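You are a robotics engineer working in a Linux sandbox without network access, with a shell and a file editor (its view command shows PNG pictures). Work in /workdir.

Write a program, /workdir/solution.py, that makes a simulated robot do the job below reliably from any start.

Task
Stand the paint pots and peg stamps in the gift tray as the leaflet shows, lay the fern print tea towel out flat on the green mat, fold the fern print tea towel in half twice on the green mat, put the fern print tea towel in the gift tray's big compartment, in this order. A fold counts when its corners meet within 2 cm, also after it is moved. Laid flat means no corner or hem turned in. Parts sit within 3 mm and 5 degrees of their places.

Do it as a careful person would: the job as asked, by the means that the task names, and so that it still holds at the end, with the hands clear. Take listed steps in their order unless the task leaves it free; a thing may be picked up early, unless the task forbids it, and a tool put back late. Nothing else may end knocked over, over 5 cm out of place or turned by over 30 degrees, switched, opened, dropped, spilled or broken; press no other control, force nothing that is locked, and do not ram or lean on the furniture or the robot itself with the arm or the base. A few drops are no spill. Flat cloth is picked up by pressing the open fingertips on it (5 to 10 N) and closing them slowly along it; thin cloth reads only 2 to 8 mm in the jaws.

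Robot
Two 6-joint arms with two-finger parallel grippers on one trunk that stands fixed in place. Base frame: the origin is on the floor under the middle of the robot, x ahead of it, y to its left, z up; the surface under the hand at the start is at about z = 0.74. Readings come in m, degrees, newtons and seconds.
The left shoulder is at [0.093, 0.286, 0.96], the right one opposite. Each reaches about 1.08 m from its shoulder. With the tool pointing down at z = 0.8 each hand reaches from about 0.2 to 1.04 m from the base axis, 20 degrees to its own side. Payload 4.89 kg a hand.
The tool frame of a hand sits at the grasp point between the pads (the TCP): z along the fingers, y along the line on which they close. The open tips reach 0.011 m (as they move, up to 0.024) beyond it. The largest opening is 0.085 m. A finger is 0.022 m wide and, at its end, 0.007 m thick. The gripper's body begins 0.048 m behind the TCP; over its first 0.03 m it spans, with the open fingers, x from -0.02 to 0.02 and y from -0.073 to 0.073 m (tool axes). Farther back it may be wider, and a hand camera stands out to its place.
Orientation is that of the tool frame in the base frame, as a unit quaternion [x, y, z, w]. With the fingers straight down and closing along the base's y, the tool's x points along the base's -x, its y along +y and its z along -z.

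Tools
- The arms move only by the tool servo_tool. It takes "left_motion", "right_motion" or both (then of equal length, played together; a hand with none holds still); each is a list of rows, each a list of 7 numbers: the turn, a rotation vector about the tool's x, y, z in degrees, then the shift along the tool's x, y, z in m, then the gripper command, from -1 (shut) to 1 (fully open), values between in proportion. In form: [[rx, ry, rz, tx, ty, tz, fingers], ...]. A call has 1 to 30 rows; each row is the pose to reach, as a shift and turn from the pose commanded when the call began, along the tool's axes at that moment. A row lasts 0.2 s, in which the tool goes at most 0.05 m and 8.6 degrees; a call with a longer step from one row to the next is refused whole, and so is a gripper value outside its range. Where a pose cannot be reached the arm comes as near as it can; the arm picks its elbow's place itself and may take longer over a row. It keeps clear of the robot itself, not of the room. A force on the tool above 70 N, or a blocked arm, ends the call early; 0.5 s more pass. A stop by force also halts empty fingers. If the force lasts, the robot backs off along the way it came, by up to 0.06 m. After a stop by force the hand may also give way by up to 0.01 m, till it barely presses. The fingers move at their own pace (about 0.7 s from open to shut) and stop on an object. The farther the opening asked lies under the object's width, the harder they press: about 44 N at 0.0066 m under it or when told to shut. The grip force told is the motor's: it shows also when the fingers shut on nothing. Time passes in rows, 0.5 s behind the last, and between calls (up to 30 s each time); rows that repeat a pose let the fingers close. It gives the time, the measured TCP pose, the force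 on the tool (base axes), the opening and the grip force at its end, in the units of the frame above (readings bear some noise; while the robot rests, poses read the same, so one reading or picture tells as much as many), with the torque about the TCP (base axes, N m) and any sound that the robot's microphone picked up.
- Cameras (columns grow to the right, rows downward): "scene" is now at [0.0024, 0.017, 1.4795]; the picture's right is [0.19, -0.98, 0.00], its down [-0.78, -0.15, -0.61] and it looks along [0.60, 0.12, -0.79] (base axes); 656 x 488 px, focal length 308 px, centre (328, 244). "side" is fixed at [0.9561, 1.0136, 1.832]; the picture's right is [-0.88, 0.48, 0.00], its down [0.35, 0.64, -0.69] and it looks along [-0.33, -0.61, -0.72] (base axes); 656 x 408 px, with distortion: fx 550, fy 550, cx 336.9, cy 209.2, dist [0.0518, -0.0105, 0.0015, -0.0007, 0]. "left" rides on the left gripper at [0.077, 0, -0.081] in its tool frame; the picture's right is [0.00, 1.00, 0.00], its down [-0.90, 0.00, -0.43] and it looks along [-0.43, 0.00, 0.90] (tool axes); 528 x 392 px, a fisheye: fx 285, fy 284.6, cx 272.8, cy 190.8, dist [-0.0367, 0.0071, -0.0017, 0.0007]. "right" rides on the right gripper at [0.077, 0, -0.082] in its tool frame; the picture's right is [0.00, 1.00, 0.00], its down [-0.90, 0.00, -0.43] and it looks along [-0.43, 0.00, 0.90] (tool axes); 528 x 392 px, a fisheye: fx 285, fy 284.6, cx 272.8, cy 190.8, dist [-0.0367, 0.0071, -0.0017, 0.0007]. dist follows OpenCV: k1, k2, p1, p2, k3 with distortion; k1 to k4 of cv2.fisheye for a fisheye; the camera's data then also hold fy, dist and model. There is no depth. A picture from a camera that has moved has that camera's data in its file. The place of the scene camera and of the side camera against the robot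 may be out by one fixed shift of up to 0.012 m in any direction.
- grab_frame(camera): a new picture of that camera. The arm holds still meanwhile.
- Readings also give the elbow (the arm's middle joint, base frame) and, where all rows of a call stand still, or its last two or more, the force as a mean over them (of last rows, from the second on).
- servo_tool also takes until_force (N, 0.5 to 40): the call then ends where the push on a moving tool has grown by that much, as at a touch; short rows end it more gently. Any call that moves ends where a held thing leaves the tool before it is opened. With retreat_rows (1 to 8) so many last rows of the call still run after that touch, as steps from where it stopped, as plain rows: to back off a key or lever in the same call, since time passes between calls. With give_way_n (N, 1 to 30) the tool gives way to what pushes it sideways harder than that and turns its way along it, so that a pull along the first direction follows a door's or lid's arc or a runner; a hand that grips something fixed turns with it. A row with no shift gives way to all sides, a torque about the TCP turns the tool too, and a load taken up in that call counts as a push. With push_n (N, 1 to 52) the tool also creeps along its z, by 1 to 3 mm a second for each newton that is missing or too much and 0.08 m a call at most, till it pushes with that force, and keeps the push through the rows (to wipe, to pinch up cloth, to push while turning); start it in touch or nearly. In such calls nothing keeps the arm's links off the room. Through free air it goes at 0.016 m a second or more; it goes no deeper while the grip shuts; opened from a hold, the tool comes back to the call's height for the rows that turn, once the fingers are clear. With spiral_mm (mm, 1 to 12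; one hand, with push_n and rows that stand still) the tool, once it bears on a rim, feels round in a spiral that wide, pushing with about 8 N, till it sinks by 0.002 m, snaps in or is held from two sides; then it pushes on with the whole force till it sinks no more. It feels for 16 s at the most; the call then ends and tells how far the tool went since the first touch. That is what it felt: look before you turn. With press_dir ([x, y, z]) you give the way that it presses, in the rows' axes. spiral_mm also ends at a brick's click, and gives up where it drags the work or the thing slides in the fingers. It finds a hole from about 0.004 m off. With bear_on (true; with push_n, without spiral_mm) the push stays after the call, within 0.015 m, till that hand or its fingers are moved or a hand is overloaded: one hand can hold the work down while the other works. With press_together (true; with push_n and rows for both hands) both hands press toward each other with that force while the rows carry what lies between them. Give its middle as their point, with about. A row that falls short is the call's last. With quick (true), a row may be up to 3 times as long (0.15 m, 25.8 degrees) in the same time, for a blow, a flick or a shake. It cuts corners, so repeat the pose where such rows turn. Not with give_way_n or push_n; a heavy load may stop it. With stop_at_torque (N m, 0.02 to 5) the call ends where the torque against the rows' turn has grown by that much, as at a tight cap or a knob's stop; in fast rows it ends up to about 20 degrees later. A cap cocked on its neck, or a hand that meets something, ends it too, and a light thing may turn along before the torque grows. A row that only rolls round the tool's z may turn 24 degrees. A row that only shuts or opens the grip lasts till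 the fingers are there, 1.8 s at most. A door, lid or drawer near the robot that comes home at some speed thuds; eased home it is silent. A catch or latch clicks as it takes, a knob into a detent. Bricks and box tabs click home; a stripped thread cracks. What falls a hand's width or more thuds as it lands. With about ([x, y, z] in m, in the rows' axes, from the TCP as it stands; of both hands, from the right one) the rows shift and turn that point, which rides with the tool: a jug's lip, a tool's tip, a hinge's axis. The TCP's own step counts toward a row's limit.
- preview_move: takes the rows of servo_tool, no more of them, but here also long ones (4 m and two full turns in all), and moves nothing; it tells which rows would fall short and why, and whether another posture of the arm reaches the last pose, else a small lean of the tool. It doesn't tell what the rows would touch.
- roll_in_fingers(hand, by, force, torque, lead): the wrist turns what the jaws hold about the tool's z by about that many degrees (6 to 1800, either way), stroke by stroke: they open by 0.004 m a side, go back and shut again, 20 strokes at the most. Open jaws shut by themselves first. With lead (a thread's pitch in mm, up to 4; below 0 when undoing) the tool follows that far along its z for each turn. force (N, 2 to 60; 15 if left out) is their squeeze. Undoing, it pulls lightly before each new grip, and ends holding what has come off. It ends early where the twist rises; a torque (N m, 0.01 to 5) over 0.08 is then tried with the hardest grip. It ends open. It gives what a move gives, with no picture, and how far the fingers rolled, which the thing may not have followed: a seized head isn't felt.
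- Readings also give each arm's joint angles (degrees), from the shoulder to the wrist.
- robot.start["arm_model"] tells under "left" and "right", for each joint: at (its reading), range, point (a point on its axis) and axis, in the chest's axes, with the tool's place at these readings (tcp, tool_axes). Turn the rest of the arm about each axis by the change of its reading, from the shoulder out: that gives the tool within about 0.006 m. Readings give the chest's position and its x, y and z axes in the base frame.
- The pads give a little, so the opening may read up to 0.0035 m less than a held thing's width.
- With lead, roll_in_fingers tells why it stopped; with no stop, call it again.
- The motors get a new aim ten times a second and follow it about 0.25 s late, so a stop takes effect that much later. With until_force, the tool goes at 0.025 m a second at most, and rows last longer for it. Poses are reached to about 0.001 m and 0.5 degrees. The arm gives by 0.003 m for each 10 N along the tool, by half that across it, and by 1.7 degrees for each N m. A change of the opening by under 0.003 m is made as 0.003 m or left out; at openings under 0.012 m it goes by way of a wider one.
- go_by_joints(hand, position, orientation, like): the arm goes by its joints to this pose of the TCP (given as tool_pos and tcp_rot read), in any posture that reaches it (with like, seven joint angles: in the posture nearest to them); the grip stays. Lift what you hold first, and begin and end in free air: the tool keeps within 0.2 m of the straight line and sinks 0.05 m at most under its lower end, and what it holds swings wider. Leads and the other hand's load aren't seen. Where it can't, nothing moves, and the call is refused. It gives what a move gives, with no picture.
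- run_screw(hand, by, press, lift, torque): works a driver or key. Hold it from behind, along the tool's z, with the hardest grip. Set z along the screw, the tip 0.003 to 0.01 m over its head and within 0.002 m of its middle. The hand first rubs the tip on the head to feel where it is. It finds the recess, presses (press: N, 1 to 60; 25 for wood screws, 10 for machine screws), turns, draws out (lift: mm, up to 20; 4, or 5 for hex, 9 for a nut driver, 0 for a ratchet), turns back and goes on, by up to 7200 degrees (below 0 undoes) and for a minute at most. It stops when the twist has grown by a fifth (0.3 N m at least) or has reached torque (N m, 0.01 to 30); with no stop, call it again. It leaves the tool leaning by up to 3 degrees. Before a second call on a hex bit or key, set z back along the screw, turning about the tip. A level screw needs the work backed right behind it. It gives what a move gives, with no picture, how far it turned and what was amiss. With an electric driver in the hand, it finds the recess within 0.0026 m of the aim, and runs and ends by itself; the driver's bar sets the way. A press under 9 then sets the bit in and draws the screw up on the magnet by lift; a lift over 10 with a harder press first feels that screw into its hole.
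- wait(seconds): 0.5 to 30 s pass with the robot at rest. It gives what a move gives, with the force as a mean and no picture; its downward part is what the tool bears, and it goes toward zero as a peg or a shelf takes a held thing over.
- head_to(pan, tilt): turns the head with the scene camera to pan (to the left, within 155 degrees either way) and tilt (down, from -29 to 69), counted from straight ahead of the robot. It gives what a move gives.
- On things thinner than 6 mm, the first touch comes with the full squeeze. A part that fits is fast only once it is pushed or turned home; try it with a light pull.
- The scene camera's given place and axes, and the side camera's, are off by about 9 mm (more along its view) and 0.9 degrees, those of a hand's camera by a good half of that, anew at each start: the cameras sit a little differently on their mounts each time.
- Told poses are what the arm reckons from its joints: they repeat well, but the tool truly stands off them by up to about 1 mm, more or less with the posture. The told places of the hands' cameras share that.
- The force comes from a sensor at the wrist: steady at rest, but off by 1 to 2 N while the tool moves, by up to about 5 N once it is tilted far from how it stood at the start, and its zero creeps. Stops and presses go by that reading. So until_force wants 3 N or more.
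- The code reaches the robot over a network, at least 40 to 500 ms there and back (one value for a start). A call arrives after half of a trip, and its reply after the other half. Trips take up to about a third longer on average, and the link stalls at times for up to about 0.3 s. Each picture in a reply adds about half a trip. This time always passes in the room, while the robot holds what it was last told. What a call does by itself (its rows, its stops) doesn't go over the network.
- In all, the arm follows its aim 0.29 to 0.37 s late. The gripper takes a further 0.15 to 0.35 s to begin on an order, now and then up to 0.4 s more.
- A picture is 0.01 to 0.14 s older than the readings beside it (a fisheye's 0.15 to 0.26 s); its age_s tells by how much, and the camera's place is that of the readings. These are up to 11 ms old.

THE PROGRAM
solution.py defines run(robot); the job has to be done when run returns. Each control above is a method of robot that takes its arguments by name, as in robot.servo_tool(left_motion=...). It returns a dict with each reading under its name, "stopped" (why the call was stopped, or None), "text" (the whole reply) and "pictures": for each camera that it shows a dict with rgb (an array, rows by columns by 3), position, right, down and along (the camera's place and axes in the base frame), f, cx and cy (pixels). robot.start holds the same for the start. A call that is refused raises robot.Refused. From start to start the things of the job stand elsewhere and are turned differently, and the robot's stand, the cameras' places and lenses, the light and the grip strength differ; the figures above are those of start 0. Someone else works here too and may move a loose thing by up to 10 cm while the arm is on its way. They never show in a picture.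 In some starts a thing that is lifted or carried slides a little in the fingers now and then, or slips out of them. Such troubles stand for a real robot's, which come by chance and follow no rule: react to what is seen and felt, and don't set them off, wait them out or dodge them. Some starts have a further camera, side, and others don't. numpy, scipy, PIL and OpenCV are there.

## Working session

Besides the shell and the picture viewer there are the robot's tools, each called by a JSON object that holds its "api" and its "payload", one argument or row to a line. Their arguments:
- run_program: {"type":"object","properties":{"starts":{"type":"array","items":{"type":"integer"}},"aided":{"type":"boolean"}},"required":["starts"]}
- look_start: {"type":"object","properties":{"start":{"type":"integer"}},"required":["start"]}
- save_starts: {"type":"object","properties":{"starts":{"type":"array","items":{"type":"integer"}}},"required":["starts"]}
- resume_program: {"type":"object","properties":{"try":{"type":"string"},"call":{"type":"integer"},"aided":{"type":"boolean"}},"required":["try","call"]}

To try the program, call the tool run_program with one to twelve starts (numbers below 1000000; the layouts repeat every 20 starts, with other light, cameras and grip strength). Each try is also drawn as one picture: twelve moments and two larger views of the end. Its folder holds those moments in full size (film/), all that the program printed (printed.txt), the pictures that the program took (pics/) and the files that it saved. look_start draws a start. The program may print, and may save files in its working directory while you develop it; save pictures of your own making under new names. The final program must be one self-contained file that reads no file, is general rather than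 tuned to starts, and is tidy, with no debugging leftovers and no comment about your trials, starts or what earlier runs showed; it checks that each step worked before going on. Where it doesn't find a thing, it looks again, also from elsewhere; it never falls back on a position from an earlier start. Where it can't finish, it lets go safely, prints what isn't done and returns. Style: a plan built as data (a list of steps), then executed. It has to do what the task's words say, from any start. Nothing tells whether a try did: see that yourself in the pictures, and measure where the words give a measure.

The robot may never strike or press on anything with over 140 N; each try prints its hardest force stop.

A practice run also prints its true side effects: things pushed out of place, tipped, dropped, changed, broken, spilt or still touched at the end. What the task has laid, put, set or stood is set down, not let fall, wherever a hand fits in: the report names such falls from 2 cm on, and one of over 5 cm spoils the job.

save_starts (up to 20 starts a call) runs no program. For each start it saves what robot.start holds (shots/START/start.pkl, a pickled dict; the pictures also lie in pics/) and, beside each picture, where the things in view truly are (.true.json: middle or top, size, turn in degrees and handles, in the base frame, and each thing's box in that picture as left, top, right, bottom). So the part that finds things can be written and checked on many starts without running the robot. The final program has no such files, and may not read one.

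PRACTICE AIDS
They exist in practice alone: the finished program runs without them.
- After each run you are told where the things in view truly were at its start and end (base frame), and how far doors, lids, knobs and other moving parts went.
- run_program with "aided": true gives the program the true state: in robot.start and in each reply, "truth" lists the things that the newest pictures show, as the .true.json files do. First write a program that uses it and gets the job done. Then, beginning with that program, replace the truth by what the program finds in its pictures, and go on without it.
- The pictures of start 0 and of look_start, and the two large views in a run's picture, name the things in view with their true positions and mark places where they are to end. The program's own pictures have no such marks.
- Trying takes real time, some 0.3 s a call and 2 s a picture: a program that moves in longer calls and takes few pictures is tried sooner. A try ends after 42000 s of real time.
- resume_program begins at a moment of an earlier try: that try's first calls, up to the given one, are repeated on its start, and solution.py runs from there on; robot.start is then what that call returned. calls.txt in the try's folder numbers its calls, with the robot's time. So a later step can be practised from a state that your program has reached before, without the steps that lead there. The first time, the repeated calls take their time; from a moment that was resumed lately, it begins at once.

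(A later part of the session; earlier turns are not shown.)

```bash
cd /workdir; ls; wc -l src/*; cat src/a_head.py src/c_rig.py
```

```text
__pycache__
build.sh
dev
exp
final.sh
pics
runs
shots
solution.py
src
start0
    88 src/a_head.py
    72 src/b_camera.py
    85 src/base0.py
   156 src/c_rig.py
   151 src/d_mat.py
   211 src/e_parts.py
    89 src/f_tray.py
    93 src/g_bench.py
   398 src/h_pack.py
   194 src/i_towel.py
   362 src/j_cloth.py
   237 src/k_spread.py
   145 src/l_fold.py
    49 src/m_plan.py
    57 src/z_dev.py
    99 src/z_dev2.py
  2486 total
"""Packs the gift set: stands the pots and stamps in the tray, then spreads, folds and adds the towel.

Lengths are in metres and angles in degrees, in the robot's base frame.
"""
import collections
import contextlib
import functools

import cv2
import numpy as np
from scipy import ndimage
from scipy.optimize import least_squares
from scipy.sparse import coo_matrix, csgraph
from scipy.spatial.transform import Rotation

HANDS = ("left", "right")
UP = np.array([0.0, 0.0, 1.0])
TABLE = 0.74  # height of the table top
WIDE = 0.085  # the largest opening


class Trouble(Exception):
    """A step didn't work out."""


# ---------------------------------------------------------------- geometry

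def turn(axis, degrees):
    return Rotation.from_euler(axis, degrees, degrees=True).as_matrix()


def tool(yaw=0.0, pitch=0.0, roll=0.0):
    """Tool axes: fingers down and camera toward the robot at zero; pitch swings the tips away from the camera."""
    return turn("z", yaw) @ turn("y", -pitch) @ turn("x", roll) @ np.diag([-1.0, 1.0, -1.0])


def yaw_of(axes):
    return float(np.degrees(np.arctan2(-axes[0, 1], axes[1, 1])))


def leaning(lean):
    """The turn that swings fingers which point down toward a level vector, by as many degrees as it is long."""
    return Rotation.from_rotvec([lean[1], -lean[0], 0.0], degrees=True).as_matrix()


def between(first, last, share):
    """Tool axes part of the way from first to last, turning by way of zero yaw, where the wrist has room."""
    yaws = yaw_of(first), yaw_of(last)
    lean, last_lean = turn("z", -yaws[0]) @ first, turn("z", -yaws[1]) @ last
    change = Rotation.from_matrix(lean.T @ last_lean).as_rotvec()
    return turn("z", yaws[0] + share * (yaws[1] - yaws[0])) @ lean @ Rotation.from_rotvec(share * change).as_matrix()


def unit(v):
    v = np.asarray(v, float)
    return v / max(np.linalg.norm(v), 1e-12)


def heading(v):
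    return float(np.degrees(np.arctan2(v[1], v[0])))


def direction(degrees):
    return np.array([np.cos(np.radians(degrees)), np.sin(np.radians(degrees))])


def left_of(v):
    return np.array([-v[1], v[0]])


def wrap(degrees, period=360.0):
    return (degrees + period / 2) % period - period / 2


def at(xy, z):
    xy = np.asarray(xy, float)[..., :2]
    return np.concatenate([xy, np.broadcast_to(z, xy.shape[:-1])[..., None]], -1)


def distance(a, b):
    return float(np.linalg.norm(np.asarray(a) - np.asarray(b)))


def tip_reach(width):
    """How far the fingertips stand beyond the TCP at an opening."""
    return float(np.interp(width, [0.02, 0.03, 0.04, 0.06, WIDE], [0.0235, 0.023, 0.0218, 0.018, 0.0101]))


# ---------------------------------------------------------------- the robot

class Arm:
    """Kinematics of one arm, to tell beforehand which poses it reaches."""

    def __init__(self, model, chest):
        self.chest = np.array(chest, float)
        self.moving = [i for i, axis in enumerate(model["axis"]) if np.any(axis)]
        self.zero = np.array(model["at"], float)[self.moving]
        self.limits = np.array(model["range"], float)[self.moving]
        self.points = np.array(model["point"], float)[self.moving]
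        self.axes = np.array([unit(model["axis"][i]) for i in self.moving])
        self.tcp = np.array(model["tcp"], float)
        self.tool_axes = Rotation.from_matrix(np.array(model["tool_axes"], float).T).as_matrix()

    def forward(self, angles):
        turns = Rotation.from_rotvec(self.axes * (angles - self.zero)[:, None], degrees=True).as_matrix()
        axes, shift, joints, lines = np.eye(3), self.chest, [], []
        for point, axis, step in zip(self.points, self.axes, turns):
            joints.append(axes @ point + shift)
            lines.append(axes @ axis)
            axes = axes @ step
            shift = joints[-1] - axes @ point
        return axes @ self.tcp + shift, axes @ self.tool_axes, np.array(joints), np.array(lines)

    def solve(self, place, axes, seed):
        """Joint angles for a pose in the posture of seed, or None."""
        angles = np.array(seed, float)
        for _ in range(60):
            tcp, tool_axes, joints, lines = self.forward(angles)
            error = np.r_[place - tcp, 0.3 * Rotation.from_matrix(axes @ tool_axes.T).as_rotvec()]
            if np.linalg.norm(error) < 3e-4:
                return angles
            jacobian = np.r_[np.cross(lines, tcp - joints).T, 0.3 * lines.T]
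            step = np.degrees(np.linalg.solve(jacobian.T @ jacobian + 1e-4 * np.eye(6), jacobian.T @ error))
            angles += step * min(1.0, 20 / np.abs(step).max())
        return None

    def room(self, angles):
        """Degrees left before a joint's end, a stretched elbow or a straight wrist."""
        if angles is None:
            return -90.0
        ends = np.minimum(angles - self.limits[:, 0], self.limits[:, 1] - angles).min()
        return float(min(ends, angles[2] - 12, angles[4] - 15, 165 - angles[4]))


class Rig:
    """Moves the hands to poses in the base frame and takes pictures."""

    def __init__(self, robot):
        self.robot = robot
        self.reading = robot.start
        self.arms = {h: Arm(robot.start["arm_model"][h], robot.start["chest position"]) for h in HANDS}
        self.aim = {h: self.pose(h) for h in HANDS}
        self.opening = {h: WIDE for h in HANDS}
        self.mount = {h: np.zeros(6) for h in HANDS}
        self.balance = {h: np.ones(3) for h in HANDS}

    def pose(self, hand):
        return (np.array(self.reading[hand + "_tool_pos"], float),
                Rotation.from_quat(self.reading[hand + "_tcp_rot"]).as_matrix())

    def width(self, hand):
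        return self.reading[hand + "_grip_width"]

    def torque(self, hand, lever):
        """The torque on the tool about a point that lies by lever from the TCP."""
        return np.array(self.reading[hand + "_wrist_torque"]) - np.cross(lever, self.reading[hand + "_wrist_force"])

    def room(self, hand, place, axes):
        arm = self.arms[hand]
        return arm.room(arm.solve(np.asarray(place, float), axes, arm.zero))

    def picture(self, hand):
        picture = Picture(self.robot.grab_frame(camera=hand)["pictures"][hand], self.mount[hand], self.balance[hand])
        picture.hide_gripper(*self.pose(hand), self.width(hand))
        return picture

    def play(self, tracks, **options):
        """Sends each hand through its list of (place, axes, opening); gives why it stopped, or None."""
        length = max(len(track) for track in tracks.values())
        tracks = {h: track + track[-1:] * (length - len(track)) for h, track in tracks.items()}
        for first in range(0, length, 30):
            motions = {}
            for hand, track in tracks.items():
                origin, frame = self.aim[hand]
                motions[hand + "_motion"] = [
                    np.r_[Rotation.from_matrix(frame.T @ axes).as_rotvec(degrees=True), frame.T @ (place - origin),
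                          np.clip(2 * opening / WIDE - 1, -1, 1)].tolist()
                    for place, axes, opening in track[first:first + 30]]
            try:
                self.reading = self.robot.servo_tool(**motions, **options)
            except self.robot.Refused as refusal:
                raise Trouble(f"a move was refused ({refusal})") from refusal
            stopped = self.reading["stopped"]
            for hand, track in tracks.items():
                place, axes, self.opening[hand] = track[first:first + 30][-1]
                if not stopped and "push_n" not in options and distance(self.pose(hand)[0], place) > 0.012:
                    stopped = "fell short"
            for hand, track in tracks.items():
                self.follow(hand, *track[first:first + 30][-1][:2], bool(stopped or "push_n" in options))
            if stopped:
                return stopped
        return None

    def follow(self, hand, place, axes, cut_short):
        """Keeps the record of the commanded pose, from which rows count, in line with the readings."""
        now, now_axes = self.pose(hand)
        twist = Rotation.from_matrix(axes.T @ now_axes).as_rotvec()
        twist_share = 1.0 if np.linalg.norm(twist) > np.radians(1.2) else 0.0 if cut_short else 0.25
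        share = 1.0 if cut_short or distance(now, place) > 0.002 else 0.25
        self.aim[hand] = (place + share * (now - place), axes @ Rotation.from_rotvec(twist_share * twist).as_matrix())

    def track(self, hand, poses, step=0.045, rows=1):
        """Rows along straight legs through (place, axes, opening) poses; None keeps a value."""
        (place, axes), opening, track = self.aim[hand], self.opening[hand], []
        for pose in poses:
            pose = tuple(pose) + (None,) * (3 - len(pose))
            goal = place if pose[0] is None else np.asarray(pose[0], float)
            goal_axes = axes if pose[1] is None else pose[1]
            opening = opening if pose[2] is None else pose[2]
            angle = 10 * Rotation.from_matrix(axes.T @ between(axes, goal_axes, 0.1)).magnitude()
            count = int(max(rows, np.ceil(distance(goal, place) / step), np.ceil(angle / 0.135)))
            track += [(place + (goal - place) * k / count, between(axes, goal_axes, k / count), opening)
                      for k in range(1, count + 1)]
            place, axes = goal, goal_axes
        return track

    def go(self, hand, *poses, step=0.045, rest=0, **options):
        """Moves one hand through the poses and rests for some rows."""
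        track = self.track(hand, poses, step)
        return self.play({hand: track + track[-1:] * rest}, **options)

    def poise(self, hand, place):
        """Moves a hand to a place, and makes up for what the readings show it to be off."""
        for _ in range(3):
            stopped = self.go(hand, (place,), step=0.02, rest=2)
            if stopped or distance(self.pose(hand)[0][:2], place[:2]) < 0.0004:
                return stopped
            self.aim[hand] = self.pose(hand)[0], self.aim[hand][1]
        return None

    def grip(self, hand, opening):
        return self.go(hand, (None, None, opening))

    def rise(self, hand, z, **options):
        place = self.aim[hand][0]
        return self.go(hand, (at(place, z),), **options) if place[2] < z - 0.001 else None

    def move(self, step=0.045, rows=1, rest=0, options=None, **goals):
        """Moves the hands together, each to a (place, axes, opening), and rests for some rows."""
        rows = max(len(self.track(h, [goal], step, rows)) for h, goal in goals.items())
        tracks = {h: self.track(h, [goal], step, rows) for h, goal in goals.items()}
        return self.play({h: t + t[-1:] * rest for h, t in tracks.items()}, **(options or {}))
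```

```bash
cd /workdir; cat src/g_bench.py src/i_towel.py
```

```text
# ---------------------------------------------------------------- getting one's bearings

SIDE = {"left": 1, "right": -1}
OTHER = {"left": "right", "right": "left"}
CRUISE = TABLE + 0.15  # a height of the TCP that clears everything on the table
PATIENCE = 2600  # seconds, after which no failed step is begun anew


class Bench:
    """The robot at its table, and what it knows of the things on it."""

    def __init__(self, robot):
        self.rig = Rig(robot)
        self.mat = self.tray = None
        self.loose = {}
        self.packed = []

    def has_time(self):
        return self.rig.reading["t"] - self.rig.robot.start["t"] < PATIENCE

    def get_bearings(self):
        """Finds the mat, calibrates the hand cameras on its edges and finds the tray."""
        rig, views, mat = self.rig, {h: [] for h in HANDS}, None
        for ahead, aside in ((0.6, 0.33), (0.75, 0.22), (0.5, 0.22)):
            rig.move(rest=1, **{h: ([ahead, SIDE[h] * aside, 1.1], tool(0, -15), WIDE) for h in HANDS})
            for hand in HANDS:
                views[hand].append(rig.picture(hand))
            mat = sight_mat(views["left"] + views["right"])
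            if mat is not None and mat.half.min() > 0.16:
                break
        if mat is None:
            raise Trouble("the green mat isn't to be seen")
        for back, aside, height, yaw, pitch in ((0.06, 0.2, 0.24, 0, -15), (0.1, 0.22, 0.17, 80, -10), (0.1, 0.22, 0.17, -80, -10)):
            rig.move(rest=1, **{h: (at(mat.point([-back, SIDE[h] * aside]), TABLE + height), tool(SIDE[h] * yaw, pitch))
                                for h in HANDS})
            for hand in HANDS:
                views[hand].append(rig.picture(hand))
        for hand in HANDS:
            rig.balance[hand] = white_balance(views[hand], mat)
            for picture in views[hand]:
                picture.balance = rig.balance[hand]
        self.mat, rig.mount, misfit = calibrate(views, mat)
        if misfit > 1.0:
            raise Trouble("the hand cameras don't agree on the mat's edges")
        self.tray = sight_tray(views["left"], self.mat.point([0, 0.4]))

    def parking(self, hand):
        return at(self.mat.point([-0.1, SIDE[hand] * 0.42]), TABLE + 0.24), tool(0, -10)

    def park(self, hand):
        place = self.rig.aim[hand][0]
        if distance(place, self.parking(hand)[0]) > 0.01 and self.rig.go(hand, (at(place, max(place[2], CRUISE)),), self.parking(hand)):
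            self.rig.go(hand, self.parking(hand))

    def stand_back(self):
        for hand in HANDS:
            self.park(hand)

    def make_way(self, hand, spot):
        """Parks the other hand if it is near where this one is going."""
        if SIDE[hand] * (spot[1] - self.rig.aim[OTHER[hand]][0][1]) < 0.4:
            self.park(OTHER[hand])

    def travel(self, hand, place, axes, opening=None):
        """Takes a hand up, across and down to a pose."""
        self.make_way(hand, place)
        start, legs = self.rig.aim[hand][0], []
        if distance(start[:2], place[:2]) > 0.04:
            legs += [(at(start, CRUISE),)] * int(start[2] < CRUISE - 0.002)
            legs += [(at(place, CRUISE), axes, opening)] * int(place[2] < CRUISE - 0.002)
        return self.rig.go(hand, *legs, (place, axes, opening), rest=1)

    def look(self, hand, spot, height=0.26, opening=WIDE):
        """A picture from above a spot on the table, or from as near to it as the hand gets."""
        place, axes = at(np.asarray(spot, float) + [0.05, 0.0], TABLE + height), tool(0, -12)
        for _ in range(12):
            if self.rig.room(hand, place, axes) > 4:
                break
            place = place + at(0.03 * unit(self.parking(hand)[0][:2] - place[:2]), 0.0)
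        self.travel(hand, place, axes, opening)
        return self.rig.picture(hand)

    def let_go(self):
        """Sets down whatever the hands hold, opens them and lifts them clear."""
        rig = self.rig
        for hand in HANDS:
            if rig.width(hand) > rig.opening[hand] + 0.001 and rig.opening[hand] < 0.04:
                rig.go(hand, (at(rig.aim[hand][0], TABLE + 0.03),), step=0.005, until_force=5)
            if rig.opening[hand] < 0.05:
                rig.grip(hand, 0.052)
            rig.rise(hand, CRUISE)


# ---------------------------------------------------------------- seeing the towel

LONG, SHORT = 0.434, 0.295  # the towel's sides
FERN_PITCH = np.array([LONG / 4, SHORT / 2])  # the print has two rows of four ferns
PACE = 0.002  # spacing of an outline's points
MARGIN = 0.04  # from the mat to the table's front edge


def is_white(colour):
    red, green, blue = np.moveaxis(colour, -1, 0)
    return (red > 0.88 * green) & (red < 1.14 * green) & (blue > 0.82 * green) & (blue < 1.08 * green)


def towel_at_tray(picture, tray, mat):
    """The points of the largest white patch in or beside the tray, and how deep each lies inside its edge."""
    chart = Chart(tray.point(COMPARTMENT), 0.3, 0.002)
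    colour = chart.view(picture, smooth(picture), TRAY_FLOOR + 0.004)
    in_tray = (np.abs(tray.local(chart.points)) < tray.half + 0.01).all(-1)
    ahead = mat.local(chart.points)[..., 0]
    white = is_white(colour) & (colour[..., 1] > np.percentile(colour[in_tray, 1], 30)) & (in_tray | (np.abs(ahead) < mat.half[0] + 0.02))
    patch = ndimage.binary_fill_holes(closed(largest(opened(white, 2)), 6))
    return chart.points[patch], ndimage.distance_transform_edt(patch)[patch] * chart.cell


def towel_mask(picture, chart, mat):
    """Where a picture shows the towel on a chart of the table top, and where it shows anything at all."""
    colour = chart.view(picture, smooth(picture, 0.6), TABLE)
    seen = chart.view(picture, picture.clear.astype(np.float32), TABLE) > 0.99
    red, green, blue = np.moveaxis(colour, -1, 0)
    on_mat = (np.abs(mat.local(chart.points)) < mat.half - 0.003).all(-1)
    bare = is_mat(colour) & (blue < 0.885 * green)
    level = np.median(green[bare & on_mat & seen]) if (bare & on_mat & seen).any() else 80.0
    white = is_white(colour) & (green > 0.95 * level)
    teal = (red < 0.9 * green) & (blue > 0.885 * green) & (green > 0.8 * level)
    brown = (red > 1.1 * green) & (red < 1.8 * green) & (blue + 0.36 * red > 1.21 * green) & (blue < 0.9 * green) & (green > 0.6 * level)
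    cloth = np.where(on_mat, ~bare & (colour.max(-1) > 0.4 * level), white | teal | brown) & seen
    beyond = -mat.half[0] - MARGIN - mat.local(chart.points)[..., :1]
    at_edge = chart.lookup(ndimage.binary_dilation(cloth | ~seen, iterations=3), chart.points + (beyond + 0.005) * direction(mat.yaw))
    cloth &= (beyond[..., 0] < 0) | at_edge
    labels, count = ndimage.label(opened(closed(opened(cloth, 1), 1), 2))
    pieces = 1 + np.flatnonzero(ndimage.sum(white & on_mat, labels, 1 + np.arange(count)) * chart.cell ** 2 > 0.001)
    return ndimage.binary_fill_holes(np.isin(labels, pieces)), seen


def resample(ring):
    """A closed line with its points evenly spaced."""
    ring = np.r_[ring, ring[:1]]
    steps = np.r_[0, np.cumsum(np.linalg.norm(np.diff(ring[:, :2], axis=0), axis=1))]
    marks = np.linspace(0, steps[-1], int(steps[-1] / PACE), endpoint=False)
    return np.stack([np.interp(marks, steps, column) for column in ring.T], -1)


def fit_line(points):
    """Middle, direction (from the first point to the last) and scatter of the line through points."""
    middle = points.mean(0)
    way = np.linalg.svd(points - middle, full_matrices=False)[2][0]
    way = way * np.sign(way @ (points[-1] - points[0]) + 1e-12)
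    return middle, way, float(np.std((points - middle) @ left_of(way)))


def crossing(line, other):
    """Where two lines, each given by a point and a direction, meet."""
    return line[0] + line[1] * ((other[0] - line[0]) @ left_of(other[1])) / (line[1] @ left_of(other[1]))


def side_lengths(polygon):
    return np.sort(np.linalg.norm(polygon - np.roll(polygon, 1, 0), axis=1))


def signed_depth(mask):
    """How many cells each cell lies inside a mask's edge; below zero outside."""
    depth = ndimage.distance_transform_edt(mask) - ndimage.distance_transform_edt(~mask)
    return depth - 0.5 * np.sign(depth)


class Corner:
    """A bend of the outline: its tip, the ways along both edges, and how unlike a bare corner of the towel it is."""

    def __init__(self, outline, index):
        arcs = [outline.arc(index + way * 4, index + way * 20) for way in (1, -1)]
        (first, ahead, scatter), (second, behind, other_scatter) = (fit_line(arc[:, :2]) for arc in arcs)
        self.angle = (heading(behind) - heading(ahead)) % 360
        self.inward = direction(heading(ahead) + self.angle / 2)
        self.tip = outline.points[index]
        if 25 < self.angle < 155:
            self.tip = crossing((first, ahead), (second, behind))
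        self.height = max(float(np.mean(arc[:, 2])) for arc in arcs)
        self.flaw = (abs(self.angle - 90) / 15 + max(self.height - 0.003, 0) / 0.008 + max(scatter, other_scatter) / 0.002
                     + max(distance(self.tip, outline.points[index]) - 0.004, 0) / 0.005)


class Outline:
    """The towel's outline from above, anticlockwise, with the height of the edge from its shift between views."""

    def __init__(self, pictures, mat, nearer=0.0):
        chart = self.chart = Chart(mat.point([-nearer / 2, 0.0]), mat.half + [0.028 + nearer / 2, 0.07], 0.0012)
        masks, seen = (np.array(layers) for layers in zip(*(towel_mask(p, chart, mat) for p in pictures)))
        self.mask = ndimage.binary_fill_holes(largest(2 * masks.sum(0) >= np.maximum(seen.sum(0), 1)))
        if self.mask.sum() * chart.cell ** 2 < 0.004:
            raise Trouble("the towel isn't to be seen")
        ring = max(cv2.findContours(self.mask.astype(np.uint8), cv2.RETR_EXTERNAL, cv2.CHAIN_APPROX_NONE)[0], key=len)[::-1, 0]
        ring = resample(ndimage.gaussian_filter1d(chart.point(ring), 1.5, axis=0, mode="wrap"))
        tangents = np.roll(ring, -2, 0) - np.roll(ring, 2, 0)
        normals = tangents[:, ::-1] * [1, -1] / np.maximum(np.linalg.norm(tangents, axis=1, keepdims=True), 1e-9)
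        cells = chart.index(ring)[:, ::-1].T
        shifts, slopes, weights = [], [], []
        for picture, mask, clear in zip(pictures, masks, seen):
            shifts.append(ndimage.map_coordinates(signed_depth(mask), cells, order=1, mode="nearest") * chart.cell)
            slopes.append(((ring - picture.place[:2]) * normals).sum(1) / (picture.place[2] - TABLE))
            margin = chart.lookup(ndimage.distance_transform_edt(clear), ring) * chart.cell
            weights.append(margin > np.abs(shifts[-1]) + 0.004)
        shifts, slopes, weights = np.array(shifts), np.array(slopes), np.array(weights) + 1e-6
        shift, slope = (np.average(values, axis=0, weights=weights) for values in (shifts, slopes))
        moments = [ndimage.gaussian_filter1d((weights * (slopes - slope) * values).sum(0), 2, mode="wrap")
                   for values in (shifts - shift, slopes - slope)]
        heights = np.clip(moments[0] / (moments[1] + 0.003), 0, 0.06)
        ring = resample(np.c_[ring + normals * (shift - heights * slope)[:, None], heights])
        self.points, self.heights = ring[:, :2], ring[:, 2]
        self.area = cv2.contourArea(self.points.astype(np.float32))
        self.centre = chart.points[self.mask].mean(0)
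        self.corners = self.find_corners()
        red, green, _ = np.moveaxis([chart.view(picture, smooth(picture, 0.6), TABLE + 0.005) for picture in pictures], -1, 0)
        inner, tint = np.array([ndimage.binary_erosion(mask, iterations=3) for mask in masks]), red / np.maximum(green, 1)
        self.ferns = chart.points[2 * (inner & (np.abs(tint / np.median(tint[inner]) - 1) > 0.12)).sum(0) > inner.sum(0)]

    def arc(self, first, last):
        """The points from one index to another, with their heights."""
        indices = np.arange(first, last, 1 if last > first else -1) % len(self.points)
        return np.c_[self.points[indices], self.heights[indices]]

    def find_corners(self):
        """The convex bends, the most corner-like first."""
        ahead, behind = (np.roll(self.points, way, 0) - self.points for way in (-8, 8))
        bend = ahead[:, 0] * behind[:, 1] - ahead[:, 1] * behind[:, 0]
        angles = np.degrees(np.arctan2(bend, (ahead * behind).sum(1))) % 360
        peaks = np.flatnonzero((angles == ndimage.minimum_filter1d(angles, 13, mode="wrap")) & (angles < 150))
        return sorted((Corner(self, index) for index in peaks), key=lambda corner: corner.flaw)

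    def frame(self):
        """The four points, anticlockwise, where the lines along the sides of a roughly rectangular outline meet."""
        box = cv2.boxPoints(cv2.minAreaRect(self.points.astype(np.float32))).astype(float)
        box = sorted(box, key=lambda point: heading(point - box.mean(0)))
        lines = []
        for first, last in zip(box, np.roll(box, -1, 0)):
            along, inward = ((self.points - first) @ way for way in (unit(last - first), left_of(unit(last - first))))
            side = self.points[(np.abs(along / distance(first, last) - 0.5) < 0.42) & (inward < 0.04)]
            lines.append(fit_line(side if len(side) > 10 else np.array([first, last])))
        return np.array([crossing(lines[k - 1], lines[k]) for k in range(4)])

    def sides(self):
        """The lengths of the frame's sides, the shortest first."""
        return side_lengths(self.frame())

    def gap(self, point):
        return np.linalg.norm(self.points - point, axis=1).min()

    def gaps(self):
        """How far the outline stays from each point of the frame."""
        return np.array([self.gap(point) for point in self.frame()])

    def on_top(self, corner, end):
        """The share of the print that fits the grid of ferns, if the layer with a long hem from a corner to an end is uppermost."""
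        side, bearing, shares = np.sign(corner.inward @ left_of(end - corner.tip)), heading(end - corner.tip), [0.0]
        bearing += np.clip(wrap(heading(corner.inward) - 45 * side - bearing), -10, 10) / 2
        for along in (direction(bearing + slant) for slant in (-3, 0, 3)):
            local = (self.ferns - corner.tip) @ np.array([along, side * left_of(along)]).T
            local = local[((local > 0) & (local < [LONG, SHORT])).all(1)]
            if len(local):
                shares.append(np.mean(np.linalg.norm(local % FERN_PITCH - FERN_PITCH / 2, axis=1) < 0.04))
        return max(shares)

    def corner_near(self, point):
        return min(self.corners, key=lambda corner: distance(corner.tip, point))

    def shift(self, picture, spot, mat, moved=0.0, most=0.015):
        """How far the outline around a spot is off in a closer picture, beyond a known move; None if it doesn't fit."""
        spot = spot + moved
        chart = Chart(spot, 0.2, 0.001)
        mask, seen = towel_mask(picture, chart, mat)
        points = picture.on_plane(picture.project(at(self.points + moved, TABLE + self.heights)), TABLE)
        margin = ndimage.distance_transform_edt(np.pad(seen, 1))[1:-1, 1:-1] * chart.cell
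        points = points[chart.lookup(margin, points) > 0.012]
        if len(points) < 20 or not mask.any():
            return None
        weights = np.exp(-np.linalg.norm(points - spot, axis=1) / 0.06)
        depths = signed_depth(mask) * chart.cell

        def gaps(shift):
            return ndimage.map_coordinates(depths, chart.index(points + shift)[:, ::-1].T, order=1, mode="nearest")

        shift = least_squares(lambda s: np.r_[weights * gaps(s), 0.1 * s], np.zeros(2), x_scale=0.01, loss="soft_l1", f_scale=0.001).x
        return shift if np.average(np.abs(gaps(shift)), weights=weights) < 0.008 and np.linalg.norm(shift) < most else None
```

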